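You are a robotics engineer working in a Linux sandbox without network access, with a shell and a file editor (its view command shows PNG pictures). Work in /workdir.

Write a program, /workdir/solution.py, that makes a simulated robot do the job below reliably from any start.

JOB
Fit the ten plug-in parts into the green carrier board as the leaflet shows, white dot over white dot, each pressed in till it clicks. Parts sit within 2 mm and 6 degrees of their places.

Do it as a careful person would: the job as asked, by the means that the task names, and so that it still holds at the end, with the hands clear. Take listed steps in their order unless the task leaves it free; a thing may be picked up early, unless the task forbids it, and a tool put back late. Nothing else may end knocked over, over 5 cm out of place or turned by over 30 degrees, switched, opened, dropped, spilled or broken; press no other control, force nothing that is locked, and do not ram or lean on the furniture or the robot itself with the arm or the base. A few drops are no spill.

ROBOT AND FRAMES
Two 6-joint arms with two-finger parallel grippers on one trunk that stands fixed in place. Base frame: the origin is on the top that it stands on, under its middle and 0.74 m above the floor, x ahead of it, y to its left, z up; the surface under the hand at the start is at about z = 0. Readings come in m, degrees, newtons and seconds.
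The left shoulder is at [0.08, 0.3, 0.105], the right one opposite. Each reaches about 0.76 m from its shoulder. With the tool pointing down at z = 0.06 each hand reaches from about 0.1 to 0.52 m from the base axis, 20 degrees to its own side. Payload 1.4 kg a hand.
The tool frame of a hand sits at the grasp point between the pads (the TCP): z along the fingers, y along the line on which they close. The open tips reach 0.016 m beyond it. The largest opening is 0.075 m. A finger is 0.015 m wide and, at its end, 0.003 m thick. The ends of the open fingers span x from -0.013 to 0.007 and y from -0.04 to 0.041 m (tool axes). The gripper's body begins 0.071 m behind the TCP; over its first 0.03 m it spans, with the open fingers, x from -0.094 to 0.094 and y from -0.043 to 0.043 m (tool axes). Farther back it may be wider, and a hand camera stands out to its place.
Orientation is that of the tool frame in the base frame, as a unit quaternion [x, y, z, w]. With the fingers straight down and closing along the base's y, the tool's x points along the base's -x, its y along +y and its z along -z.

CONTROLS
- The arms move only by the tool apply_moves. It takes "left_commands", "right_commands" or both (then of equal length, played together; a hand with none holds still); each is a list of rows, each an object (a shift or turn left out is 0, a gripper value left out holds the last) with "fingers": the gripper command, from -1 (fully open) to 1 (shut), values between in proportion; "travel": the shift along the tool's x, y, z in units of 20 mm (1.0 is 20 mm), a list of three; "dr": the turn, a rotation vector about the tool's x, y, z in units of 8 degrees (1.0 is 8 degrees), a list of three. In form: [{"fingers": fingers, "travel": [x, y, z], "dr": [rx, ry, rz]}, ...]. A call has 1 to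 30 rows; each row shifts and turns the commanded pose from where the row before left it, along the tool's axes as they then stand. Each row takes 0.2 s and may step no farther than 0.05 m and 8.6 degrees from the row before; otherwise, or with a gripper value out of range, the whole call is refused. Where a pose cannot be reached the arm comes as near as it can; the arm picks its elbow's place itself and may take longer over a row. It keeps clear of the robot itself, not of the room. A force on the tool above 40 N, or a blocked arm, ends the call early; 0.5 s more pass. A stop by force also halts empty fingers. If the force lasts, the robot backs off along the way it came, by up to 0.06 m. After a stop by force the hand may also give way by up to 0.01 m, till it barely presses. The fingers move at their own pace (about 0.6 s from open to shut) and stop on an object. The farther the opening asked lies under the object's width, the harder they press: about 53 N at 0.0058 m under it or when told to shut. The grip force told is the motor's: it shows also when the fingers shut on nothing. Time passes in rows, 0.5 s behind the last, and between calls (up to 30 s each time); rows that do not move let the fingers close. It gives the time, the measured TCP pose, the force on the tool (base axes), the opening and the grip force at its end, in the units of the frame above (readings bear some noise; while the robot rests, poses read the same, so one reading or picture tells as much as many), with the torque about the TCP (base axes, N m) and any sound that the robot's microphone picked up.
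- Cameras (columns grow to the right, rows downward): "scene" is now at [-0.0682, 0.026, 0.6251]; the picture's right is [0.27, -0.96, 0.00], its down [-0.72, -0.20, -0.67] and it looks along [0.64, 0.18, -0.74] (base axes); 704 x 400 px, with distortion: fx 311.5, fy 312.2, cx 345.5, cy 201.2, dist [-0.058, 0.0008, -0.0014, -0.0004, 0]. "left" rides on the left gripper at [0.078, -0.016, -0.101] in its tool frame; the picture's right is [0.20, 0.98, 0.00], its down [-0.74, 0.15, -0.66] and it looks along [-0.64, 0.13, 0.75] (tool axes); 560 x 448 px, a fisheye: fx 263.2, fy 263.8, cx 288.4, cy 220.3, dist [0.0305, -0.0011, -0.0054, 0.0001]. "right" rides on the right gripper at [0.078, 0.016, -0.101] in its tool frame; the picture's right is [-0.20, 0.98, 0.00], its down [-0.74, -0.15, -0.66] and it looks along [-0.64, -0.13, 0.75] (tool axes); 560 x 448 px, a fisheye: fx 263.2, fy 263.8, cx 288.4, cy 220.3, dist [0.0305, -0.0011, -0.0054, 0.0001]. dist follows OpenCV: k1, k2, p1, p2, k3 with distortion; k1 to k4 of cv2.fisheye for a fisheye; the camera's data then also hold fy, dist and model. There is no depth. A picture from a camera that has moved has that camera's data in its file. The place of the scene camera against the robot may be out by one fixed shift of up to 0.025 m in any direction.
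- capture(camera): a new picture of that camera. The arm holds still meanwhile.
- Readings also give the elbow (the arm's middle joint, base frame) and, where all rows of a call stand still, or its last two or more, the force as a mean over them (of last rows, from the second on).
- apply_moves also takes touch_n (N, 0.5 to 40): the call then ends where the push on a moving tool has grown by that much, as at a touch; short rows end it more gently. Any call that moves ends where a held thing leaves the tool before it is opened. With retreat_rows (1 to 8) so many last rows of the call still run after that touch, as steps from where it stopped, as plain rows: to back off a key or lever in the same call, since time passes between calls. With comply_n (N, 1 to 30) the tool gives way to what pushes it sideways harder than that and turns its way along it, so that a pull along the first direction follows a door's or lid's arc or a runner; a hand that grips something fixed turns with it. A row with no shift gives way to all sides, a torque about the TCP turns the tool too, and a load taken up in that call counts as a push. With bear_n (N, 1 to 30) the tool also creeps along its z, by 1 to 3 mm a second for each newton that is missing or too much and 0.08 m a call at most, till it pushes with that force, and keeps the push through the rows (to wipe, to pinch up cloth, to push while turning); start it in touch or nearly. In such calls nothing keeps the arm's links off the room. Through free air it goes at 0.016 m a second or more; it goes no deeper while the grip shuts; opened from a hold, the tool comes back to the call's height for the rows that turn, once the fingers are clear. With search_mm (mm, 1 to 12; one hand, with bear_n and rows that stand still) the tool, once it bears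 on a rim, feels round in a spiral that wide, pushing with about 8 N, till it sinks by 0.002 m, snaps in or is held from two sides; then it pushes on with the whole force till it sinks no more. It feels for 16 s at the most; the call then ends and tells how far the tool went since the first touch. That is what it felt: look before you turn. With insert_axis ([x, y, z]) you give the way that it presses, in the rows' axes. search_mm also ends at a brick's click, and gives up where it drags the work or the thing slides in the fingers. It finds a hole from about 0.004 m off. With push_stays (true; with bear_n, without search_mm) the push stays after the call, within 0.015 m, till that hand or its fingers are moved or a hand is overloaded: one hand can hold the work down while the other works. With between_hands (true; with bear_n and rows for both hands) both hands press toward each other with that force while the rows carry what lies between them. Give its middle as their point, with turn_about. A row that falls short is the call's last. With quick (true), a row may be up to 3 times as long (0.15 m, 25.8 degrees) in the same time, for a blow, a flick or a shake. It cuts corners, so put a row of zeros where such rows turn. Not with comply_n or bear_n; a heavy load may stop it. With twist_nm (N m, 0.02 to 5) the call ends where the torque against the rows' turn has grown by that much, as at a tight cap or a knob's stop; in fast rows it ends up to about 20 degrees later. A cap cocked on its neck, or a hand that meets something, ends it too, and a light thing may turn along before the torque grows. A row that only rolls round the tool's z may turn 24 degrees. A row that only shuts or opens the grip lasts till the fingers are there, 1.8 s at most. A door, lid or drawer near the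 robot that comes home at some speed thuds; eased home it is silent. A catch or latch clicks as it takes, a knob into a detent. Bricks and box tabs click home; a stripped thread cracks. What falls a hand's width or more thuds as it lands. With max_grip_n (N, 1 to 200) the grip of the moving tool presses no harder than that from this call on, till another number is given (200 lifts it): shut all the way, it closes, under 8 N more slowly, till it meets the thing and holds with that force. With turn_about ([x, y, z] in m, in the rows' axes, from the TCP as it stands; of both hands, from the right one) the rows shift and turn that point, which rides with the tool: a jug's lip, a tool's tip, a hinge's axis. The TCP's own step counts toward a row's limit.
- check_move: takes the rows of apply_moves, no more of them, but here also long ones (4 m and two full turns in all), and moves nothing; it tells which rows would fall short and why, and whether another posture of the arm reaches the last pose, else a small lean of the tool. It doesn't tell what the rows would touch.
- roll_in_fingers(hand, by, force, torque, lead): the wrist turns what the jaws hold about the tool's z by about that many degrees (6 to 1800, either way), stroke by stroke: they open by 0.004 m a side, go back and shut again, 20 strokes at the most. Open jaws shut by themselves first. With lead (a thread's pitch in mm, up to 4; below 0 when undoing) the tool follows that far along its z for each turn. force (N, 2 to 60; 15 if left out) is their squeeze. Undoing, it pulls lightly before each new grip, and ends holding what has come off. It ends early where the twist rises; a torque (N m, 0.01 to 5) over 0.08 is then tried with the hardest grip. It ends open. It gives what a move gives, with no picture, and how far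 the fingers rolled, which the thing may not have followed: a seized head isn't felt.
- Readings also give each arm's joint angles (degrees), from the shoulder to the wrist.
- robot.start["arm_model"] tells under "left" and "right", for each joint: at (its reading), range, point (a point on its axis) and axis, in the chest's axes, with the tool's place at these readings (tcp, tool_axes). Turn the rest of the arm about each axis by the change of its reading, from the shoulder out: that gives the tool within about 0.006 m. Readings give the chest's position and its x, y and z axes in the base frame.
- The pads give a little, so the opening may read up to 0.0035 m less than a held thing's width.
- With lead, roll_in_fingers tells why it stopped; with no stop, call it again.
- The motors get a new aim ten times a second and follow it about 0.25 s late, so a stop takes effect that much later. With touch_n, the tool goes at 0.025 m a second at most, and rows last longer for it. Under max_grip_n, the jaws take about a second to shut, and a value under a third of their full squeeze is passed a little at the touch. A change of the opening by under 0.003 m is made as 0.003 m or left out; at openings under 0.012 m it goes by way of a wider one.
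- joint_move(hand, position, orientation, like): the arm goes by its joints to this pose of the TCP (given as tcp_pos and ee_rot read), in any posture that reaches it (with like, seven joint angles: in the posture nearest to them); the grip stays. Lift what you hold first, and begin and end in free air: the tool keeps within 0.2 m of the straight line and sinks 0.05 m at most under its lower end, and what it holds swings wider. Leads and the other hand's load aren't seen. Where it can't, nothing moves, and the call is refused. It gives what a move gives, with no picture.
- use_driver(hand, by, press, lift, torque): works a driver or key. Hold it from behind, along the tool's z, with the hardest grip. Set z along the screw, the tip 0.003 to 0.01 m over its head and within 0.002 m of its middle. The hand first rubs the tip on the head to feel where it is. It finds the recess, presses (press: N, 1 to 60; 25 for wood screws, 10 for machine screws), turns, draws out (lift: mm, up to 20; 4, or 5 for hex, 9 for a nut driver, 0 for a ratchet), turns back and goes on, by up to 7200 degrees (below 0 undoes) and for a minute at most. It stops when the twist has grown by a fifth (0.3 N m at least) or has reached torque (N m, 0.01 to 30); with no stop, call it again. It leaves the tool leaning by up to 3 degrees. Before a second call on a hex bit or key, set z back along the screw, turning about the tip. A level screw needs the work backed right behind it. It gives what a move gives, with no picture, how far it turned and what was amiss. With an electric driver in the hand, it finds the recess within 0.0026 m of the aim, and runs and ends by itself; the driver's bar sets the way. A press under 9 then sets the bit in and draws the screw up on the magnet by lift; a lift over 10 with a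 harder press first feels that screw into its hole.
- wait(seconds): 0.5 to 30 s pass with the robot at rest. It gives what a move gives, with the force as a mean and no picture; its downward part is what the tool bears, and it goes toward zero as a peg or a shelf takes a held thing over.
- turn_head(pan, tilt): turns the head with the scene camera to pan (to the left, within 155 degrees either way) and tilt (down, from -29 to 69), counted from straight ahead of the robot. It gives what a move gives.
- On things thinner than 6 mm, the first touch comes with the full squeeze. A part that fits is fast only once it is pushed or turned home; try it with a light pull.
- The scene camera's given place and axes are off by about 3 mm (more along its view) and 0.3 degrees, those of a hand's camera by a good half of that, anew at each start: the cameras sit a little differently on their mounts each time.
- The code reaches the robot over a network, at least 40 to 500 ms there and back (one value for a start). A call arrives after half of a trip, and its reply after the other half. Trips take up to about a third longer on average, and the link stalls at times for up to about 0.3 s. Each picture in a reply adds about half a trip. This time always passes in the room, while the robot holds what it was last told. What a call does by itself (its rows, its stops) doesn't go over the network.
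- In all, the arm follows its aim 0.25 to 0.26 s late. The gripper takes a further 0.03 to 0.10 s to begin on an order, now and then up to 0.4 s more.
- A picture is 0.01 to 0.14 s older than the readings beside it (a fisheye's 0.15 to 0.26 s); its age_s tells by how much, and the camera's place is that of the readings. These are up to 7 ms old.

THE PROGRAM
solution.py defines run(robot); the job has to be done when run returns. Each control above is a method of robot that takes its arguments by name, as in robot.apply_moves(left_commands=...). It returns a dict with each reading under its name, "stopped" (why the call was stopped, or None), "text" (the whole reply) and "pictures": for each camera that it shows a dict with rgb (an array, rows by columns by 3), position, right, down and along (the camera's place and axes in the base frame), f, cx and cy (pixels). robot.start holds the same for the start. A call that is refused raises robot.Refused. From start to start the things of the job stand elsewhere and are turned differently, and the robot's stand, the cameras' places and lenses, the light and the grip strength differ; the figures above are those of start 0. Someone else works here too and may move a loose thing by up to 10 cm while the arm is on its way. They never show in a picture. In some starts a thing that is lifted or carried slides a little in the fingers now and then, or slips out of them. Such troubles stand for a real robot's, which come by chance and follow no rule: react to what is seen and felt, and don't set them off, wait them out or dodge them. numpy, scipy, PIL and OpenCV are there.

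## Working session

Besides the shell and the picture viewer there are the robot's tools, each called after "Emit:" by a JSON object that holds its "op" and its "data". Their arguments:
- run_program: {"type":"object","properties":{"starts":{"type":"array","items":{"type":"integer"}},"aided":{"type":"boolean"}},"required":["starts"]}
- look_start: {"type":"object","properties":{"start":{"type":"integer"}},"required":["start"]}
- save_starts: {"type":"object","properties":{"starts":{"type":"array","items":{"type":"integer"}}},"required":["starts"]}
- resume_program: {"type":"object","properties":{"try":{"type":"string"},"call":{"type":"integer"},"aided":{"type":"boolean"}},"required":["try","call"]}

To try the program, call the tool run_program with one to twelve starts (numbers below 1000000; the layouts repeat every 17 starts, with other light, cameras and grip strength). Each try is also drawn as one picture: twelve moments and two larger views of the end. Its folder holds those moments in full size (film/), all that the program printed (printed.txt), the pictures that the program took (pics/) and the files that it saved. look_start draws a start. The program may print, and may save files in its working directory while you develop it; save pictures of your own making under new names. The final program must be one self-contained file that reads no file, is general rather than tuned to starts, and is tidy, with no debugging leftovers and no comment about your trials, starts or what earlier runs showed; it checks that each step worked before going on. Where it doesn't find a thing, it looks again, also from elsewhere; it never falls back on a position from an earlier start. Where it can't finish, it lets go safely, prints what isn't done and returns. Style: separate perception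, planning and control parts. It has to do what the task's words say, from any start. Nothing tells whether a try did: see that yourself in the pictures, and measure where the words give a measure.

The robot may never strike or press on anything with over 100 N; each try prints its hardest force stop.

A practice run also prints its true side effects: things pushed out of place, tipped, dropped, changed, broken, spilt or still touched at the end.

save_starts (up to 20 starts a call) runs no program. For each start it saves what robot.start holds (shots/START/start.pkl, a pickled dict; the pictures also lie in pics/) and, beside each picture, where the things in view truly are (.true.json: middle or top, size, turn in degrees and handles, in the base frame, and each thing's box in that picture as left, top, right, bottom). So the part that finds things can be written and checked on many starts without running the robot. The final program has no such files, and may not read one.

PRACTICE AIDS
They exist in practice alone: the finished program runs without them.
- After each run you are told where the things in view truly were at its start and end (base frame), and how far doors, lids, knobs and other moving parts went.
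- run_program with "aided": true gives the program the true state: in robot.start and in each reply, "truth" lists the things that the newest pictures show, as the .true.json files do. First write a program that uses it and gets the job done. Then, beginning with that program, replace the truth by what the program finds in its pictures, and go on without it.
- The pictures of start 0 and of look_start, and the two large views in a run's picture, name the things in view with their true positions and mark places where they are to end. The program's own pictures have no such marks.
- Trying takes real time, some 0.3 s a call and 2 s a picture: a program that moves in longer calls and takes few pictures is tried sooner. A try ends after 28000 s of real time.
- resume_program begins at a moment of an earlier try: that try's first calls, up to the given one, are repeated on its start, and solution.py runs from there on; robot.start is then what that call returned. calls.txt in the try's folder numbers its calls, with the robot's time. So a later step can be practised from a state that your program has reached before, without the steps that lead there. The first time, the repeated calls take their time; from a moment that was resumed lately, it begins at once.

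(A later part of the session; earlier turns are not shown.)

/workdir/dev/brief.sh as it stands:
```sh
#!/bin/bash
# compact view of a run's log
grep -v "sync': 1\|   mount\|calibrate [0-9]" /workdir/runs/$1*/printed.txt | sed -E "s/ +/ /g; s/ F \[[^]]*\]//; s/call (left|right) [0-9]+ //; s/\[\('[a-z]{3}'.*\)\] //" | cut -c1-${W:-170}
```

```bash
cd /workdir; cat src/f_control.py src/a_kinematics.py
```

```text
# =============================================================================
# CONTROL: moving one arm
# =============================================================================

JOINT_LAG = rad([0.25, 0.7, 0.4, 0.6, 0.55, 0.45])   # how far friction keeps a moving joint behind its aim
JOINT_SAG = rad([0.03, 0, 0.2, 0, 0, 0])
SWING, SHOULDER, ELBOW, ROLL = 0, 1, 2, 5
ROW_SHIFT, ROW_TURN = 0.02, rad(8)                   # the units of a row
LONGEST_CALL = 30


class Setback(Exception):
    """A step hasn't worked out. The job goes on from what is seen afterwards."""


def rows_through(poses):
    twists = twist_between(np.array(poses[:-1]), np.array(poses[1:]))
    return [{"travel": (twist[:3] / ROW_SHIFT).tolist(), "dr": (twist[3:] / ROW_TURN).tolist()} for twist in twists]


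def steps_between(a, b, pace):
    distance, angle = gap_between(a, b)
    count = max(1, int(np.ceil(max(distance / pace, angle / rad(7.5)))))
    return [blend(a, b, i / count) for i in range(1, count + 1)]


class Hand:
    """Moves one arm. It keeps track of the commanded pose, since rows are steps from there."""

    def __init__(self, robot, name):
        self.robot, self.name, self.arm = robot, name, Arm(name)
        self.clicked = self.calibrated = self.blind = self.parked = False
        self.take(robot.start)
        self.aim, self.aim_known = self.arm.read_pose(self.joints), False

    def listen(self, reply):
        """Notes whether a plug has clicked home or has popped out again."""
        for sound in re.findall("snap|click|pop", " ".join(re.findall("heard:.*", reply["text"]))):
            self.clicked = sound != "pop"
        return reply

    def take(self, reply):
        """Takes in a reply's readings; the TCP's place refines the rounded joint angles."""
        self.reply, self.opening = self.listen(reply), reply[f"{self.name}_width"]
        q = np.delete(rad(reply[f"{self.name}_joint angles"]), 2)
        place = place_of(self.arm.read_pose(q))
        slopes = (place_of(self.arm.read_pose(q + 1e-5 * np.eye(6))) - place).T / 1e-5
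        self.joints = q + slopes.T @ np.linalg.solve(slopes @ slopes.T + 0.02 * np.eye(3), reply[f"{self.name}_tcp_pos"] - place)

    @property
    def pose(self):
        return self.arm.true_pose(self.joints)

    def view(self):
        data = self.listen(self.robot.capture(camera=self.name))["pictures"][self.name]
        view = hand_view(data, self.arm, self.joints, self.opening)
        keep(self, view)  # DEBUG
        return view

    def call(self, rows, **options):
        """Plays rows; it is a setback if they don't all run."""
        self.take(self.robot.apply_moves(**{f"{self.name}_commands": rows}, **options))
        self.parked = False
        trouble = self.reply["stopped"] or ("out of reach" in self.reply["text"] and "a pose is out of reach")
        if trouble or "bear_n" in options:
            self.aim, self.aim_known = self.arm.read_pose(self.joints), False
        said(self, rows, options)  # DEBUG
        if trouble:
            raise Setback(trouble)

    def sync(self):
        """Sets the commanded pose to where the tool is. That ends a push, and the straying that many rows bring."""
        self.aim = self.arm.read_pose(within_limits(self.joints - JOINT_SAG, rad(0.5)))
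        self.take(self.robot.joint_move(hand=self.name, position=place_of(self.aim).tolist(),
                                        orientation=Rotation.from_matrix(self.aim[:3, :3]).as_quat().tolist()))
        self.aim_known = True
        said(self, [], {"sync": 1} if self.reply[self.name + "_gripper_force"] > 5 else {})  # DEBUG

    def _aims(self, path):
        """Commanded poses for a path of joint angles, each joint leading by what friction will take off."""
        aims, last = [self.aim], self.joints
        for q in path:
            moving = np.abs(q - last) > rad(0.12)
            lead = np.where(moving, np.sign(q - last), 0) * JOINT_LAG
            aims += steps_between(aims[-1], self.arm.read_pose(within_limits(q + lead - JOINT_SAG, rad(0.1))), 0.035)
            last = np.where(moving, q, last)
        return aims + aims[-1:]

    def _play(self, aims, opening=None):
        for first in range(0, len(aims) - 1, LONGEST_CALL):
            rows = rows_through(aims[first:first + LONGEST_CALL + 1])
            if opening is not None:
                rows[0]["fingers"] = 1 - 2 * opening / FULL_OPENING
            self.aim = aims[first + len(rows)]
            self.call(rows)

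    def follow(self, path, opening=None):
        self._play(self._aims(path), opening)
        went(self, path)  # DEBUG

    def can_follow(self, path):
        """Asks the robot whether it would get all the way."""
        aims = self._aims(path)
        rows = rows_through([aims[i] for i in np.unique(np.linspace(0, len(aims) - 1, LONGEST_CALL).round().astype(int))])
        text = self.robot.check_move(**{f"{self.name}_commands": rows})["text"]
        if "fall short" in text: note("   check:", text[:300])  # DEBUG
        return "fall short" not in text

    def line(self, start, goal):
        path = self.arm.joints_for(np.array(steps_between(start, goal, 0.012)))
        if np.isnan(path).any():
            raise Setback("a pose is out of reach")
        return path

    def glide(self, goal, opening=None):
        """Takes the tool straight to a true pose."""
        self.follow(self.line(self.pose, goal), opening)

    def settle(self, goal, tolerance, tries=4):
        """Glides to a pose, and again while friction keeps the tool off it. Tells how far off it is."""
        for _ in range(tries):
            self.glide(goal)
            distance, angle = gap_between(goal, self.pose)
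            if distance < tolerance and angle < 12 * tolerance:
                break
        return distance

    # ---- the last millimetres: each joint is moved by itself, while friction holds the others still

    def _turn_joints(self, turns):
        aim = self.arm.read_pose(self.joints - JOINT_SAG + turns)
        self._play([self.aim, *steps_between(self.aim, aim, 0.004)])

    def _turns_to(self, goal, point):
        """The joints' turns that take a point of the tool to its place at a goal, and how fast each moves it."""
        now = carry(self.pose, point)
        rates = (carry(self.arm.true_pose(self.joints + 1e-5 * np.eye(6)), [point])[:, 0] - now).T / 1e-5
        turns, roll = np.zeros(6), self.arm.side * twist_between(self.pose, goal)[5]
        turns[ROLL] = roll * (abs(roll) > rad(0.5))
        turns[:3] = np.linalg.solve(rates[:, :3], carry(goal, point) - now - rates @ turns)
        return turns, rates

    def poise(self, goal, point, height):
        """Brings a point of the tool to where the shoulder alone will lower it by some height onto its goal."""
        urge, last = np.zeros(6), np.zeros(6)
        for _ in range(8):
            turns, rates = self._turns_to(goal, point)
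            turns[SHOULDER] += height / rates[Z, SHOULDER]
            sideways = norm(rates - np.outer(rates[:, SHOULDER] / rates[Z, SHOULDER], rates[Z]), axis=0)
            wrong = np.abs(turns) * sideways > 0.0004
            wrong[SHOULDER], wrong[ROLL] = abs(turns[SHOULDER] * rates[Z, SHOULDER]) > 0.6 * height, turns[ROLL] != 0
            poised(self, turns * sideways, turns[SHOULDER] * rates[Z, SHOULDER], wrong)  # DEBUG
            if not wrong.any():
                return
            way = np.sign(turns) * wrong
            urge, last = np.where(way == last, urge + 0.25, 0.55), way
            self._turn_joints(wrong * turns + way * urge * JOINT_LAG)

    def lower(self, goal, point, beyond):
        """Turns the shoulder alone, as if to take a point of the tool some way beyond its goal."""
        turns, rates = self._turns_to(goal, point)
        self._turn_joints(np.eye(6)[SHOULDER] * (turns - beyond / rates[Z, SHOULDER] + JOINT_LAG))

    # ---- simple acts

    def rise(self, height):
        """Takes the tool up, leaning it outward if need be."""
        top = self.pose[Z, 3]
        self.follow([lifted(self.arm, self.joints, z) for z in span(top, top + height, 0.012)[1:]])

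    def set_opening(self, opening):
        self.call([{"fingers": 1 - 2 * min(opening / FULL_OPENING, 1)}])

    def close(self):
        """Shuts the fingers, and gives them more time if they don't press yet."""
        for _ in range(2):
            self.set_opening(0)
            if self.reply[f"{self.name}_gripper_force"] > 15:
                break

    def bear(self, force, rows):
        """Pushes straight down with a force."""
        self.call([{}] * rows, bear_n=force, insert_axis=(-self.pose[Z, :3]).tolist())


class Grip:
    """A part in a hand, with its pose in the tool's frame."""

    def __init__(self, hand, part, held):
        self.hand, self.part, self.held, self.width, self.imprint = hand, part, held, hand.opening, None

    @property
    def pose(self):
        return self.hand.pose @ self.held

    @property
    def holds(self):
        return self.hand.opening > self.width - 0.005

    def tool_for(self, pose):
        return pose @ inv(self.held)

    def _slide(self, plane):
        """Moves the part along the camera's line of sight, till it meets a plane that is given in the tool's frame."""
        self.held = along_sight(self.held, place_of(self.hand.arm.mount), plane)

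    def check(self, view, others):
        """Makes sure that the part is between the fingers, and finds it anew unless it plainly hasn't moved."""
        if self.holds and self.imprint and self.imprint.matches(view):
            in_hand(self, None)  # DEBUG
            return
        fit = fit_held(view, self.part.model, self.hand.pose, self.held, others) if self.holds else NO_FIT
        in_hand(self, fit)  # DEBUG
        if fit.pose is None:
            raise Setback("the part isn't seen between the fingers")
        before, self.held = place_of(self.held), fit.pose
        if self.imprint:   # what slides does so along the fingers
            self._slide(spin(Y, np.pi / 2, before))
        self.imprint = Imprint(view, self.part.model, self.pose)

    def rests_on(self, plane):
        """Corrects the part's distance from the camera, as it stands on a plane that is given in the tool's frame."""
        self._slide(plane)
        return place_of(inv(plane) @ self.held)
# =============================================================================
# MODELS: the arms
# =============================================================================

SIDES = {"left": -1, "right": 1}
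JOINT_LIMITS = rad([[-148, 173], [-88, 118], [2, 175], [-88, 88], [2, 178], [-118, 118]])
UPPER_ARM, FOREARM, ELBOW_BEND = 0.264, np.hypot(0.06, 0.245), np.arctan2(0.06, 0.245)
WRIST_TO_TCP = np.array([0.044, 0.0, 0.1663])
TIP = 0.0163              # how far the fingertips reach beyond the TCP
FULL_OPENING = 0.075
WRIST_SAG = rad([0, 0, 0, 0.77, 0, 0])   # how far the wrist gives under a hand that is held out level


def tool_at(at, yaw, pitch=0.0):
    """Fingers down, the camera on the side away from yaw; a pitch above 0 lowers the camera."""
    return spin(Z, yaw, at) @ spin(Y, np.pi - pitch)


def pitch_of(tool):
    return np.arctan2(-tool[..., Z, X], -tool[..., Z, Z])


class Arm:
    """One arm's kinematics. 'Read' poses are those that the robot reckons, 'true' ones are calibrated."""

    def __init__(self, name):
        self.name, self.side = name, SIDES[name]
        self.foot = np.array([0.06, -0.3 * self.side, 0.105])
        right = unit([-self.side * 0.203, 0.979, 0])
        along = unit(np.cross(right, np.cross([-0.643, -self.side * 0.133, 0.754], right)))
        self.mount = frame(np.array([right, np.cross(along, right), along]).T, (0.078, self.side * 0.016, -0.101))
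        self.base_error, self.joint_errors, self.tool_error = np.eye(4), np.zeros(6), np.eye(4)

    def links(self, joints):
        """The frames of the shoulder, the elbow, the two wrist joints and the tool."""
        q = np.moveaxis(joints, -1, 0)
        shoulder = spin(Z, self.side * q[0], self.foot) @ spin(Y, q[1], (0.02, 0, 0))
        elbow = shoulder @ spin(Y, q[2], (0, 0, UPPER_ARM))
        wrist = elbow @ spin(Y, q[3], (-0.06, 0, 0.245))
        roll = wrist @ spin(X, self.side * (q[4] - np.pi / 2), (0, 0, 0.074)) @ spin(Z, self.side * q[5])
        return shoulder, elbow, wrist, roll, roll @ shift(*WRIST_TO_TCP)

    def read_pose(self, joints):
        return self.links(joints)[-1]

    def _misreading(self, joints):
        return self.joint_errors + WRIST_SAG * np.sin(joints[..., 1:4].sum(-1, keepdims=True))

    def true_links(self, joints):
        *links, tool = self.links(joints + self._misreading(joints))
        return [self.base_error @ link for link in (*links, tool @ self.tool_error)]

    def true_pose(self, joints):
        return self.true_links(joints)[-1]

    def read_joints(self, pose):
        """The joint angles for a read pose, whatever their limits; NaN where it is too far."""
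        x, y, z = np.moveaxis(place_of(pose) - pose[..., :3, :3] @ WRIST_TO_TCP - self.foot, -1, 0)
        yaw = np.arctan2(y, x)
        turn = spin(Z, -yaw) @ pose
        pitch = np.arctan2(turn[..., X, Z], turn[..., Z, Z]) % (2 * np.pi)
        out, up = np.hypot(x, y) - 0.02 - 0.074 * np.sin(pitch), z - 0.074 * np.cos(pitch)
        cosine = (out ** 2 + up ** 2 - UPPER_ARM ** 2 - FOREARM ** 2) / (2 * UPPER_ARM * FOREARM)
        bend = np.arccos(np.where(np.abs(cosine) < 0.97, cosine, np.nan))
        shoulder = np.arctan2(out, up) - np.arctan2(FOREARM * np.sin(bend), UPPER_ARM + FOREARM * cosine)
        return np.stack([self.side * yaw, shoulder, bend + ELBOW_BEND, pitch - shoulder - bend - ELBOW_BEND,
                         np.pi / 2 - self.side * np.arcsin(np.clip(turn[..., Y, Z], -1, 1)),
                         self.side * np.arctan2(turn[..., Y, X], turn[..., Y, Y])], -1)

    def joints_for(self, pose):
        """The joint readings at which the tool truly has this pose."""
        joints = self.read_joints(inv(self.base_error) @ pose @ inv(self.tool_error))
        return joints - self._misreading(joints - self.joint_errors)

    def posture(self, swing, reach, height, roll=0.0):
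        """Joint angles with the fingers about down, at some reach from the arm's foot."""
        joints = self.read_joints(tool_at((self.foot[X] + reach, self.foot[Y], height), 0))
        return within_limits(joints + (swing, 0, 0, 0, 0, roll))


def limit_margin(joints):
    return np.nan_to_num(np.minimum(joints - JOINT_LIMITS[:, 0], JOINT_LIMITS[:, 1] - joints).min(-1), nan=-1.0)


def within_limits(joints, margin=rad(2)):
    return np.clip(joints, JOINT_LIMITS[:, 0] + margin, JOINT_LIMITS[:, 1] - margin)
```

```bash
cd /workdir; cat src/0_head.py src/a_geometry.py src/b_things.py; cat dev/debug.py dev/lib.py
```

```text
"""Fits the ten plug-in parts into the green carrier board."""

import itertools
import re
from collections import namedtuple
from contextlib import suppress
from functools import cached_property, lru_cache, partial

import cv2
import numpy as np
from scipy import sparse
from scipy.optimize import least_squares
from scipy.spatial import ConvexHull
from scipy.spatial.transform import Rotation
# =============================================================================
# GEOMETRY
# =============================================================================

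rad, deg, inv, norm = np.radians, np.degrees, np.linalg.inv, np.linalg.norm
MM = 0.001
X, Y, Z = range(3)
UP = np.array([0.0, 0.0, 1.0])


def frame(rotation=np.eye(3), at=(0, 0, 0)):
    pose = np.eye(4)
    pose[:3, :3], pose[:3, 3] = rotation, at
    return pose


def shift(x, y, z):
    return frame(at=(x, y, z))


def spin(axis, angle, at=(0, 0, 0)):
    """A frame turned about one of the axes; many frames for many angles."""
    pose = np.zeros(np.shape(angle) + (4, 4))
    i, j = (axis + 1) % 3, (axis + 2) % 3
    pose[..., axis, axis] = pose[..., 3, 3] = 1
    pose[..., i, i] = pose[..., j, j] = np.cos(angle)
    pose[..., j, i], pose[..., i, j], pose[..., :3, 3] = np.sin(angle), -np.sin(angle), at
    return pose


def place_of(pose):
    return pose[..., :3, 3]


def carry(pose, points):
    """Points taken from a frame into its parent; one set of them for each of many frames."""
    offset = place_of(pose) if pose.ndim == 2 else place_of(pose)[..., None, :]
    return np.asarray(points, float) @ np.swapaxes(pose[..., :3, :3], -1, -2) + offset


def nudge(pose, twist):
    """The pose after a shift and a turn in its own axes."""
    return pose @ frame(cv2.Rodrigues(np.asarray(twist[3:], float))[0], twist[:3])


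def twist_between(a, b):
    step = inv(a) @ b
    return np.concatenate([place_of(step), Rotation.from_matrix(step[..., :3, :3]).as_rotvec()], -1)


def blend(a, b, share):
    return nudge(a, twist_between(a, b) * share)


def gap_between(a, b):
    """The distance and the angle between two poses."""
    twist = twist_between(a, b)
    return norm(twist[:3]), norm(twist[3:])


def raised(pose, height):
    return shift(0, 0, height) @ pose


def along_sight(pose, eye, plane):
    """A pose moved along the line from an eye, till its origin lies in a frame's x-y plane."""
    sight = place_of(pose) - eye
    return shift(*sight * -place_of(inv(plane) @ pose)[Z] / (plane[:3, Z] @ sight)) @ pose


def heading(pose):
    return np.arctan2(pose[1, 0], pose[0, 0])


def unit(vector):
    return np.asarray(vector, float) / norm(vector)


def span(a, b, spacing):
    return np.linspace(a, b, 2 + int(norm(np.subtract(a, b)) / spacing))
# Colours of a material's upward and sideways faces, as multiples of the table's colour.
MATERIALS = {
    "green": ((0.22, 0.62, 0.42), (0.15, 0.40, 0.28)),
    "grey": ((0.62, 0.70, 0.95), (0.40, 0.45, 0.60)),
    "white": ((1.20, 1.33, 1.65), (0.75, 0.82, 0.98)),
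    "print": ((0.75, 1.00, 1.10), (0.75, 1.00, 1.10)),
    "lining": ((0.50, 0.55, 0.65), (0.50, 0.55, 0.65)),
    "dark": ((0.15, 0.17, 0.20), (0.13, 0.14, 0.16)),
    "black": ((0.25, 0.28, 0.36), (0.15, 0.17, 0.21)),
    "red": ((0.92, 0.25, 0.30), (0.60, 0.15, 0.18)),
    "blue": ((0.32, 0.62, 1.35), (0.12, 0.25, 0.65)),
    "navy": ((0.18, 0.40, 1.10), (0.10, 0.22, 0.60)),
    "purple": ((0.65, 0.32, 1.10), (0.40, 0.18, 0.70)),
    "yellow": ((1.15, 1.05, 0.20), (0.75, 0.65, 0.10)),
    "orange": ((1.25, 0.72, 0.25), (0.85, 0.45, 0.14)),
    "teal": ((0.25, 0.95, 1.00), (0.12, 0.55, 0.55)),
    "metal": ((0.90, 1.00, 1.25), (0.65, 0.70, 0.82)),
    "can on black": ((0.90, 1.00, 1.25), (0.22, 0.25, 0.30)),
    "can on yellow": ((0.90, 1.00, 1.25), (0.85, 0.75, 0.15)),
    "copper": ((0.70, 0.35, 0.18), (0.55, 0.26, 0.12)),
    "finger": ((0.27, 0.30, 0.38), (0.27, 0.30, 0.38)),
}

BOARD_HEIGHT = 0.018      # top of the green board over the table
SOCKET_HEIGHT = 5.7
SOCKET_WALL = 2.2

# Plug-in modules: length and width. Each has a long header at -x, a short one and the dot at +x.
MODULES = {"driver": (28, 24), "regulator": (34, 22), "processor": (56, 26), "sensor": (22, 18), "radio": (38, 20)}

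# The board's places in the order of the leaflet: part, middle, field colour, label width.
# The board's x runs to the right along its rows, its y from the buzzer's row to the drivers'.
Place = namedtuple("Place", "kind at colour label")
PLACES = [Place(*place) for place in (
    ("driver", (-71.8, 44.8), "red", 24), ("driver", (-25.8, 44.8), "red", 24), ("driver", (20.1, 44.8), "red", 24),
    ("regulator", (69.0, 44.8), "blue", 31),
    ("processor", (-57.9, -1.0), "black", 32),
    ("sensor", (8.15, -1.0), "purple", 20.5),
    ("radio", (64.1, -1.0), "yellow", 16),
    ("relay", (-58.0, -44.95), "orange", 17), ("fuse", (0.1, -44.95), "teal", 13), ("buzzer", (58.1, -44.95), "black", 21))]


def seat_on_board(place):
    return shift(*np.multiply(PLACES[place].at, MM), 0)


@lru_cache(None)
def board_model():
    model = Model()
    model.add("plate", "grey", (0, 0), (237, 170.5), (-BOARD_HEIGHT / MM, -11))
    model.add("board", "green", (0, 0), (203.7, 141), (-1.6, 0))

    def socket(name, at, size, floor):
        model.add(name, "white", at, np.add(size, SOCKET_WALL * (1 + np.ndim(size))), (0, SOCKET_HEIGHT))
        model.hollow(name, "lining", floor, at, size, 0.3)

    for index, (kind, (x, y), colour, label) in enumerate(PLACES):
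        if kind in MODULES:
            length, width = MODULES[kind]
            field, end = (length + 8.8, width + 8.8), length / 2 - 2.5
            socket((index, "long"), (x - end, y), (5.3, width + 0.25), "dark")
            socket((index, "short"), (x + end, y + 3), (5.3, width - 5.75), "dark")
            model.add((index, "dot"), "white", (x + end, y - width / 2 + 1.27), 2.43, (0, 0.1))
        else:
            field, size = {"relay": ((29, 23), (20.2, 14.2)), "fuse": ((29, 18), (20.2, 9.2)),
                           "buzzer": ((27, 27), 9.3)}[kind]
            socket(index, (x, y), size, colour)
        model.add("outline", "white", (x, y), np.add(field, 1), (0, 0.03))
        model.add(index, colour, (x, y), field, (0, 0.06))
        model.add("label", "print", (x, y - field[1] / 2 - 3.4), (label, 3.7), (0, 0.03))
    return model.done()


# ---- The parts. Each has its origin under the middle of its plug, and the board's axes once it is seated.

HEADER_HEIGHT, PCB_TOP = 8.5, 10.1
PLUGS = {"relay": (24, 18, 25), "fuse": (22, 10, 20), "buzzer": (18, 18, 17)}
PCB_COLOURS = {"driver": "red", "regulator": "navy", "processor": "black", "sensor": "purple", "radio": "yellow"}

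# What stands on each module: material, middle, size or radius, height over the PCB.
COMPONENTS = {
    "driver": [("metal", (0, 0.1), (15.2, 15), 2.1)] + [("metal", (3.45 * i, 0.1), (1.4, 15), 10.8) for i in range(-2, 3)],
    "regulator": [("black", (-4.7, 0.5), (11.2, 11.2), 6.5), ("metal", (5.9, 4.8), 3.7, 9.8),
                  ("metal", (5.9, -4.7), 3.7, 9.8)],
    "processor": [("can on black", (-2.9, -0.1), (22.1, 18.1), 3.9), ("metal", (15.6, -9.6), (8, 6), 3),
                  ("black", (15.2, 3.5), (7.5, 7), 2)],
    "sensor": [("white", (0, 0), (9.8, 13.7), 7.8)],
    "radio": [("can on yellow", (-5.05, 0), (13.8, 13.8), 3.25), ("copper", (7.8, 0.3), 2.9, 9)],
}


@lru_cache(None)
def part_model(kind):
    model = Model()
    if kind == "buzzer":
        return model.add("body", "black", (0, 0), 8.95, (0, 17)).add("hole", "metal", (0, 0), 1.4, (17, 17.1)).done()
    if kind in PLUGS:
        length, width, height = PLUGS[kind]
        plug, body, size = ("black", "orange", (19.7, 13.8)) if kind == "relay" else ("teal", "teal", (19.8, 8.6))
        model.add("plug", plug, (0, 0), size, (0, 7)).add("body", body, (0, 0), (length, width), (7, height))
        if kind == "fuse":
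            model.add("print", "print", (0, 0), (14.5, 4.6), (height, height + 0.1))
        return model.done()
    length, width = MODULES[kind]
    model.add("long", "black", (2.5 - length / 2, 0), (5, width - 0.4), (0, HEADER_HEIGHT))
    model.add("short", "black", (length / 2 - 2.5, 3), (5, width - 6.4), (0, HEADER_HEIGHT))
    model.add("pcb", PCB_COLOURS[kind], (0, 0), (length, width), (HEADER_HEIGHT, PCB_TOP))
    model.add("dot", "white", (length / 2 - 3, 3 - width / 2), 2.5, (PCB_TOP, PCB_TOP + 0.15))
    for index, (material, at, size, height) in enumerate(COMPONENTS[kind]):
        model.add(index if kind != "driver" else index > 0, material, at, size, (PCB_TOP, PCB_TOP + height))
    if kind == "sensor":
        top = PCB_TOP + COMPONENTS[kind][0][3]
        model.add("arrow", "dark", (0, -1.95), (2, 6), (top, top + 0.1))
        model.add_hull("arrow", "dark", [(x, y, z) for x, y in ((-3.3, 0.35), (3.3, 0.35), (0, 5.35)) for z in (top, top + 0.1)])
    return model.done()


# How many ways round a part fits its socket.
SYMMETRY = {**dict.fromkeys(MODULES, 1), "relay": 2, "fuse": 2, "buzzer": 12}

# Grips from above: the direction of closing, width, height of the fingertips, whether they leave the socket free.
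TOP_GRIPS = {
    "driver": [(0, 15.2, 14, True), (90, 15, 14, True)],
    "sensor": [(0, 9.8, 13, True), (90, 13.7, 13, True)],
    "regulator": [(0, 34, 4, False), (90, 22, 5, True)],
    "processor": [(0, 56, 4, False), (90, 26, 5, True)],
    "radio": [(0, 38, 4, False), (90, 20, 5, True)],
    "relay": [(0, 24, 13, True), (90, 18, 13, True)],
    "fuse": [(0, 22, 11.5, True), (90, 10, 11.5, True)],
    "buzzer": [(angle, 17.5, 11, True) for angle in range(0, 180, 30)],
}

# Grips for a part that lies: the axis of closing, width, where the pads go.
SIDE_GRIPS = {
    **{kind: [(X, length, (0, 1, 6.5)), (Y, width, (0, 0, 8))] for kind, (length, width) in MODULES.items()},
    "relay": [(X, 24, (0, 0, 15)), (Y, 18, (0, 0, 15)), (Z, 25, (0, 0, 12.5))],
    "fuse": [(X, 22, (0, 0, 13)), (Y, 10, (0, 0, 13)), (Z, 20, (0, 0, 10))],
    "buzzer": [(X, 18, (0, 0, 8.5)), (Y, 18, (0, 0, 8.5)), (Z, 17, (0, 0, 8.5))],
}


@lru_cache(None)
def resting_faces(kind):
    """The poses of a part that stands, lies on a side, stands on an end or is upside down, over the origin."""
    model, faces = part_model(kind), []
    for turn in [np.eye(4), *spin(X, rad([90, -90])), *spin(Y, rad([90, -90])), spin(X, np.pi)]:
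        middle, corners = carry(turn, model.middle), carry(turn, model.outline)
        faces.append(shift(-middle[X], -middle[Y], -corners[:, Z].min()) @ turn)
    return faces


# ---- The gripper, in the tool's frame. A finger's sections: z, back, inner and outer front, inner and outer face.

FINGER_SECTIONS = [(15.7, -4.5, 5.0, 7.1, 0.17, 2.15), (-11.3, -31.9, 12.4, 6.3, 0.7, 7.6), (-50, -56, 20.5, 7, 4.6, 24)]
FINGER_ROOT = [(-26, -42, 14, 6, 3, 13), (-48, -60, 20, 11, 3, 27), (-75, -70, 22, 20, 2, 27)]


def add_fingers(model, sections, opening):
    rings = [[(back, inner, z), (back, outer, z), (front, inner, z), (corner, outer, z)]
             for z, back, front, corner, inner, outer in sections]
    for side in (-1, 1):
        for upper, lower in zip(rings, rings[1:]):
            model.add_hull(side, "finger", (np.array(upper + lower) + (0, opening / 2, 0)) * (1, side, 1))
    return model


@lru_cache(64)
def finger_model(opening):
    return add_fingers(Model(), FINGER_SECTIONS, opening).done()


@lru_cache(64)
def gripper_bulk(opening):
    """A generous shape round the gripper behind its fingertips."""
    model = add_fingers(Model(), FINGER_ROOT, opening)
    return model.add("body", "finger", (-36, 0), (116, 100), (-200, -63)).done()

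# ---------------- development only
import os, pickle, time as _time, traceback
np.set_printoptions(precision=3, suppress=True, linewidth=200)
_SC = np.r_[[1000] * 3, [57.296] * 3]
_NAMES = {'motor driver module':'driver','regulator module':'regulator','processor module':'processor','motion sensor module':'sensor','radio module':'radio','power relay':'relay','fuse cartridge':'fuse','round buzzer':'buzzer'}
class _D: most = 1100; n = 0; t = 0; log = []; truth = []; t0 = _time.time(); moves = []; wait = 0
class _Proxy:
    def __init__(s, r): s.r = r; s.start = r.start; s.Refused = r.Refused
    def __getattr__(s, name):
        def f(**kw):
            t = _time.time()
            if _D.n > _D.most: raise SystemError('too many calls')
            try: out = getattr(s.r, name)(**kw)
            finally: _D.n += 1; _D.wait += _time.time() - t
            _D.t = out.get('time', _D.t); _D.last = out
            if out.get('truth'): _D.truth = out['truth']
            return out
        return f
def _f(x):
    if isinstance(x, list): return str(x)
    if isinstance(x, np.ndarray):
        if x.shape == (4, 4): return f"{(x[:3,3]*1000).round(1)} y{deg(heading(x)):.1f}"
        if x.shape == (6,) and np.abs(x).max() < 0.2: return str((x * _SC).round(1))
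        if x.shape == (3,): return str((x * 1000).round(1))
        return str(x.round(2))
    if isinstance(x, (float, np.floating)): return f"{x:.2f}"
    return str(x)
def note(*a): print(f"[{_D.n} {_D.t:.0f}s]", *map(_f, a), flush=True)
def keep(hand, view):
    d = {k: v for k, v in _D.last['pictures'][hand.name].items() if k != 'rgb'}
    _D.log.append(dict(n=_D.n, h=hand.name, data=d, camera=view.camera, tool=hand.pose, joints=hand.joints.copy(), opening=hand.opening, mount=hand.arm.mount.copy(), truth=_D.truth, seated=set(_D.job.world.seated), wboard=_D.job.world.board, tag='view'))
def said(hand, rows, options):
    r = hand.reply
    extra = [l for l in r['text'].split('\n') if not l.startswith(('left_', 'right_', 'time', 'chest', 'head', 'left joints', 'right joints', 'truth', 'stops so far'))]
    if options or r['stopped'] or any(extra): note('   call', hand.name, len(rows), {k: v for k, v in options.items() if k != 'insert_axis'}, place_of(hand.pose), 'F', r[hand.name + '_wrist_force'], 'w', r[hand.name + '_width'] * 1000, ' | '.join(extra)[:400])
def went(hand, path): _D.moves.append(dict(n=_D.n, h=hand.name, path=np.array(path), end=hand.joints.copy(), aim=hand.arm.read_joints(hand.aim), known=hand.aim_known))
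def _true(kind, at):
    c = [t for t in _D.truth if _NAMES.get(t['name']) == kind]
    return min(c, key=lambda t: norm(np.subtract(t['centre'], at)), default=None)
def _vs(kind, pose):
    m = carry(pose, part_model(kind).middle); t = _true(kind, m)
    if t is None: return ''
    per = 360 / SYMMETRY[kind] if t['tilt'] < 45 else 360
    yaw = deg(heading(pose)) if pose[2, 2] > 0.7 else deg(np.arctan2(pose[0, 2], -pose[1, 2]))
    return f"| vs truth {((m - t['centre']) * 1000).round(0)} yaw {(yaw - t['yaw'] + per / 2) % per - per / 2:.0f} tilt {deg(np.arccos(np.clip(pose[2,2],-1,1))):.0f}/{t['tilt']}"
def listed(job, view):
    if not view.picture.fisheye: note('scene', [(p.kind[:4] + '?' * p.doubtful, (p.middle[:2] * 1000).round().tolist()) for p in job.world.loose])
def identified(job, blob, best, exactly):
    if best.kind is None: return note('   blob unexplained', blob.middle)
    if exactly or blob.view.picture.fisheye:
        note('   seen' + ' exactly' * exactly, best.kind, best.score, best.pose, 'whole' * bool(blob.whole), [(s.kind[:3], round(float(s.score), 3), round(deg(heading(s.pose)))) for s in blob.results] if exactly else '', _vs(best.kind, best.pose))
    if exactly: _D.log[-1].update(tag='look', kind=best.kind, pose=best.pose, score=best.score)
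def planned(job, part, step):
    if step is None:
        _D.log.append(dict(n=_D.n, h='plan', board=job.world.board, leaflet=job.world.leaflet, seated=set(job.world.seated), loose=[(p.kind, p.pose, p.doubtful, p is part, set(p.bad_holds)) for p in job.world.loose], arms={n: (h.arm.joint_errors, h.arm.tool_error, h.arm.mount, h.arm.base_error) for n, h in job.hands.items()}))
        return note('   no plan')
    note('   plan', step.hand, step.number, 'w', step.hold.width * 1000, 'pitch', round(deg(pitch_of(step.grasp))), 'cant', round(deg(step.grasp[2, 1])), 'final' if step.final else _f(step.target) + f' up {step.target[2,:3].round()}')
def grasped(job, hand, part, step, off): note('   grasped w', hand.opening * 1000, 'N', hand.reply[hand.name + '_gripper_force'], 'off', off)
def in_hand(grip, fit):
    hand, part = grip.hand, grip.part
    if fit is None:
        _D.held = f"same {grip.imprint.last}"
        if not any(f.name == 'look_at_socket' for f in traceback.extract_stack()): note('   in hand', _D.held, _vs(part.kind, grip.pose))
        return _D.log[-1].update(tag='held', kind=part.kind, pose=grip.pose, score=grip.imprint.last[0])
    if grip.imprint: note('   MOVED?', getattr(grip.imprint, 'last', None), getattr(fit_held, 'all', None))
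    if fit.pose is None:
        _D.log[-1].update(tag='lost', kind=part.kind, pose=grip.pose, score=0)
        return note('   in hand: none, w', hand.opening * 1000, _vs(part.kind, grip.pose))
    _D.held = f"p {fit.agreement:.2f} {(place_of(fit.pose) - place_of(grip.held)).round(4) * 1000}"
    if not any(f.name == 'look_at_socket' for f in traceback.extract_stack()): note('   in hand', _D.held, _vs(part.kind, hand.pose @ fit.pose))
    _D.log[-1].update(tag='held', kind=part.kind, pose=hand.pose @ fit.pose, score=fit.agreement)
def at_socket(job, grip, board, seat):
    note('   socket b', board.agreement, twist_between(job.world.board, board.pose)[:3], _D.held, 'OFF', (twist_between(seat, grip.pose) * _SC).round(1).tolist())
    _D.log[-1].update(tag='socket', board=board.pose, seat=seat)
def poised(hand, lateral, dz, wrong): _D.poise.append((lateral[[0, 2]] * 1000).round(1).tolist() + [round(dz * 1000)])
_D.poise = []
def landed(job, hand, seat, held, aimed):
    note('   LANDED aimed', aimed * 1000, 'by readings', twist_between(seat, hand.pose @ held), 'F', hand.reply[hand.name + '_wrist_force'], len(_D.poise), _D.poise[0], _D.poise[-1]); _D.poise = []
def run(robot):
    _D.truth = robot.start.get('truth', [])
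    _D.job = Job(_Proxy(robot))
    try: _D.job.run()
    except SystemError as e: print('CUT', e)
    finally:
        pickle.dump(dict(log=_D.log, moves=_D.moves), open('log.pkl', 'wb'))
        print('real', round(_time.time() - _D.t0), 'waiting', round(_D.wait), 'cpu', round(_time.process_time()), 'MB', __import__('resource').getrusage(0).ru_maxrss // 1024, 'calls', _D.n, 'sim', _D.t)
import os; os.environ.setdefault("OPENBLAS_NUM_THREADS","1")
import sys, glob, pickle, time, json
sys.path.insert(0,'/workdir/dev')
for _f in sorted(glob.glob('/workdir/src/*.py')): exec(compile(open(_f).read(),_f,'exec'))
from base import sheet,label,zoom
np.set_printoptions(precision=3, suppress=True, linewidth=170)
def pics(run): return [x for x in pickle.load(open(f'/workdir/runs/{run}/log.pkl','rb')) if x[0]=='pic']
def u8(x,k=1): 
    x=np.clip(x*255,0,255).astype(np.uint8)
    return cv2.resize(x,None,fx=k,fy=k,interpolation=cv2.INTER_CUBIC) if k!=1 else x
SC=np.r_[[1000]*3,[57.296]*3]
NAMES={'motor driver module':'driver','regulator module':'regulator','processor module':'processor','motion sensor module':'sensor','radio module':'radio','power relay':'relay','fuse cartridge':'fuse','round buzzer':'buzzer'}

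def load(run):
    run=glob.glob(f'/workdir/runs/{run}*')[0]
    L=pickle.load(open(run+'/log.pkl','rb'))
    for h in SIDES:
        fs=sorted((f for f in glob.glob(f'{run}/pics/*_{h}.png') if not os.path.basename(f).startswith('000')),key=lambda f:int(os.path.basename(f).split('_')[0]))
        es=[e for e in L['log'] if e['h']==h]
        for e,f in zip(es[::-1],fs[::-1]) if len(fs)==len(es) else zip(es,fs): e['file']=f
    return L
def entry(L,n): return next(e for e in L['log'] if e['n']==n)
def view_of(e):
    d=dict(e['data']); 
    d['rgb']=cv2.imread(e['file'])[...,::-1]
    arm=Arm(e['h']); arm.mount=e['mount']
    pic=Picture(d); op=round(max(e['opening'],0)/MM,1)
    bulk = Drawing(pic, [(gripper_bulk(round(op)), inv(arm.mount))], (0, 0, *pic.size), 1)
    return View(pic,e['camera'],pic.valid & ~grow(bulk.cover(0) > 0, 3),[(finger_model(op),e['tool'])])
def overlay(view,items,centre,half=60,k=4,only=None):
    c=view.pixels(centre).round().astype(int); c=np.clip(c,half,np.array(view.picture.size)-half)
    w=(c[0]-half,c[1]-half,c[0]+half,c[1]+half)
    img=u8(view.picture.rgb[w[1]:w[3],w[0]:w[2]],k).copy(); raw=img.copy()
    d=Drawing(view.picture,[(m,inv(view.camera)@p) for m,p in items],w,k)
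    f=d.face; own=d.owner[f]
    for i,col in enumerate([(0,255,0),(255,255,0),(255,0,255),(0,255,255)][:only or 4]):
        g=np.where(own==i,f,0); e=np.zeros(f.shape,bool); e[1:]|=g[1:]!=g[:-1]; e[:,1:]|=g[:,1:]!=g[:,:-1]
        img[e]=(0.4*img[e]+0.6*np.array(col)).astype(np.uint8)
    return raw,img
def save(name,rows):
    W=max(sum(i.shape[1] for i in r) for r in rows)
    out=np.vstack([np.pad(np.hstack(r),((0,0),(0,W-sum(i.shape[1] for i in r)),(0,0))) for r in rows])
    cv2.imwrite(f'/workdir/tmp/{name}.png',out[...,::-1])
def lab(img,t): cv2.putText(img,str(t),(4,16),0,0.55,(255,255,255),1,cv2.LINE_AA); return img
```

```bash
cd /workdir/dev; W=200 ./brief.sh 025_start8 | tail -75
```

```text
[391 692s] scene [('fuse', [456.0, 248.0]), ('rela', [122.0, 78.0])]
[391 692s] ===== 7 relay [122.1 78.1 9. ]
[391 692s] plan right 18 w 24.00 pitch -36 cant 0 [122.1 78.1 0. ] y-150.0 up [0. 0. 1.]
[395 704s] seen exactly relay 0.52 [110.2 85.2 9. ] y68.3 whole | vs truth [-0. 3. 0.] yaw 1 tilt 90/90
[395 704s] SETBACK the part isn't where it was seen
[399 717s] scene [('fuse', [456.0, 248.0]), ('rela', [122.0, 78.0])]
[399 717s] ===== 7 relay [122.1 78.2 9. ]
[399 717s] plan right 18 w 24.00 pitch -36 cant 0 [122.1 78.2 0. ] y-150.0 up [0. 0. 1.]
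[403 730s] seen exactly relay 0.51 [110.2 85.2 9. ] y68.3 whole | vs truth [-0. 3. 0.] yaw 1 tilt 90/90
[403 730s] SETBACK the part isn't where it was seen
[407 743s] scene [('fuse', [456.0, 248.0]), ('rela', [122.0, 78.0])]
[407 743s] ===== 7 relay [122. 78.1 9. ]
[407 743s] plan right 18 w 24.00 pitch -36 cant 0 [122. 78.1 0. ] y-150.0 up [0. 0. 1.]
[411 755s] seen exactly relay 0.52 [110.6 85.3 9. ] y68.1 whole | vs truth [0. 3. 0.] yaw 1 tilt 90/90
[411 755s] SETBACK the part isn't where it was seen
[415 768s] scene [('fuse', [456.0, 248.0]), ('rela', [122.0, 78.0])]
[415 768s] ===== 7 relay [122. 78.2 9. ]
[415 768s] plan right 18 w 24.00 pitch -36 cant 0 [122. 78.2 0. ] y-150.0 up [0. 0. 1.]
[419 780s] seen exactly relay 0.50 [110.5 85.1 9. ] y68.1 whole | vs truth [0. 2. 0.] yaw 1 tilt 90/90
[419 780s] SETBACK the part isn't where it was seen
[423 793s] scene [('fuse', [456.0, 248.0]), ('rela', [122.0, 78.0])]
[423 793s] ===== 7 relay [122.1 78.2 9. ]
[423 793s] plan right 18 w 24.00 pitch -36 cant 0 [122.1 78.2 0. ] y-150.0 up [0. 0. 1.]
[427 805s] seen exactly relay 0.52 [110.5 85.2 9. ] y68.1 whole | vs truth [0. 3. 0.] yaw 1 tilt 90/90
[427 805s] SETBACK the part isn't where it was seen
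[431 818s] scene [('fuse', [456.0, 248.0]), ('rela', [122.0, 78.0])]
[431 818s] ===== 7 relay [122. 78.2 9. ]
[431 818s] plan right 18 w 24.00 pitch -36 cant 0 [122. 78.2 0. ] y-150.0 up [0. 0. 1.]
[435 831s] seen exactly relay 0.53 [110.1 85.3 9. ] y68.1 whole | vs truth [-0. 3. 0.] yaw 1 tilt 90/90
[435 831s] SETBACK the part isn't where it was seen
[439 844s] scene [('fuse', [456.0, 248.0]), ('rela', [122.0, 78.0])]
[439 844s] ===== 7 relay [122.1 78.2 9. ]
[439 844s] plan right 18 w 24.00 pitch -36 cant 0 [122.1 78.2 0. ] y-150.0 up [0. 0. 1.]
[443 856s] seen exactly relay 0.51 [110. 85.4 9. ] y68.2 whole | vs truth [-0. 3. 0.] yaw 1 tilt 90/90
[443 856s] seen fuse 0.47 [ -5.3 -60.5 0. ] y30.0 | vs truth [-459. -308. 5.] yaw 63 tilt 0/90
[443 856s] SETBACK the part isn't where it was seen
[447 869s] scene [('fuse', [456.0, 248.0]), ('rela', [122.0, 78.0])]
[447 869s] ===== 7 relay [122. 78.3 9. ]
[447 869s] plan right 18 w 24.00 pitch -36 cant 0 [122. 78.3 0. ] y-150.0 up [0. 0. 1.]
[451 881s] seen exactly relay 0.53 [109.8 85.4 9. ] y68.2 whole | vs truth [-1. 3. 0.] yaw 1 tilt 90/90
[451 881s] seen fuse 0.50 [ -4.6 -61.1 0. ] y30.0 | vs truth [-459. -309. 5.] yaw 63 tilt 0/90
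[451 881s] SETBACK the part isn't where it was seen
[455 894s] scene [('fuse', [456.0, 248.0]), ('rela', [122.0, 78.0])]
[455 894s] ===== 7 relay [122.1 78.3 9. ]
[455 894s] plan right 18 w 24.00 pitch -36 cant 0 [122.1 78.3 0. ] y-150.0 up [0. 0. 1.]
[459 907s] seen exactly relay 0.50 [110.9 85.2 9. ] y68.1 whole | vs truth [0. 3. 0.] yaw 1 tilt 90/90
[459 907s] SETBACK the part isn't where it was seen
[459 907s] ===== 8 fuse [455.6 248. 5. ]
[459 907s] plan left 35 w 22.00 pitch 48 cant 0 [455.6 248. 0. ] y0.0 up [0. 0. 1.]
[465 928s] seen exactly fuse 0.88 [459.9 257.6 5. ] y-32.3 whole | vs truth [ 1. 1. -0.] yaw 1 tilt 90/90
[465 928s] plan left 35 w 22.00 pitch 48 cant 0 [454.5 249.1 0. ] y0.0 up [0. 0. 1.]
[471 936s] grasped w 20.80 N 58.30 off [ 2.6 1.7 1.2 -0.2 -3. 0.3]
[473 938s] in hand p 0.84 [-1.3 0.1 -0.9] | vs truth [-0. 2. 1.] yaw 1 tilt 90/90
[476 946s] in hand same (0.62, 0, 1) | vs truth [-1. -1. 0.] yaw 0 tilt 6/6
[481 952s] ===== 8 fuse [454.5 249.1 10.1]
[481 952s] plan left 0 w 22.00 pitch 0 cant 0 final
[485 965s] seen exactly fuse 0.81 [455.9 249.5 0. ] y1.1 whole | vs truth [-0. -2. 0.] yaw 1 tilt 0/0
[485 965s] plan left 0 w 22.00 pitch 0 cant 0 final
[490 970s] grasped w 21.00 N 57.50 off [-0.5 0.4 -0.2 0. -0.2 0.1]
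[492 972s] in hand p 0.71 [0.5 0.3 0.3] | vs truth [-1. -2. -1.] yaw 1 tilt 1/1
[496 980s] socket b 0.84 [ 0.4 -0.1 -0.5] same (0.86, 0, 0) OFF [0.7, 0.3, 19.5, 0.0, -0.1, -0.4]
[498 983s] LANDED aimed [0. 0.] by readings [ 0.2 1.3 3.9 2.8 -0.3 0.4] 1 [0.1, -0.0, -1] [0.1, -0.0, -1]
[499 985s] {'bear_n': 12} [270.5 288.7 49. ] w 21.00 
[500 985s] socket b 0.82 [ 0.4 0.7 -0.6] same (0.81, 0, 0) OFF [0.2, 1.9, 3.9, 2.9, -0.2, 0.4]
[501 988s] {'bear_n': 20} [270.4 288.7 48.7] w 21.00 
[502 990s] {'bear_n': 30} [268.5 288.7 47.1] w 21.00 
[503 991s] miss [-0. 2.9 0. ] drift [0.2 1.9 0. ]
[506 993s] socket b 0.85 [-0.2 0. -0.4] same (0.84, 0, 0) OFF [0.4, -1.2, 18.3, -0.1, -0.0, -0.3]
[512 1000s] LANDED aimed [-0.12 -0.94] by readings [-0.3 0.3 1.3 2.5 -0.2 -0.3] 5 [0.3, -0.7, -2] [-0.3, 0.1, 0]
[513 1001s] {'bear_n': 12} [272.7 288.7 44.2] w 21.00 
[514 1001s] socket b 0.81 [ 0.6 0.5 -0.6] same (0.65, 0, 0) OFF [0.2, 0.5, 1.1, 2.5, -0.2, 0.0]
[515 1004s] {'bear_n': 20} [272.9 288.8 42.7] w 21.00 heard: snap
[517 1005s] socket b 0.81 [ 0.4 -0.4 -0.4] same (0.62, 0, 0) OFF [0.2, 0.2, 0.1, 2.4, -0.2, -0.0]
Not fitted: relay
real 413 waiting 329 cpu 69 MB 303 calls 521 sim 1013.9
```

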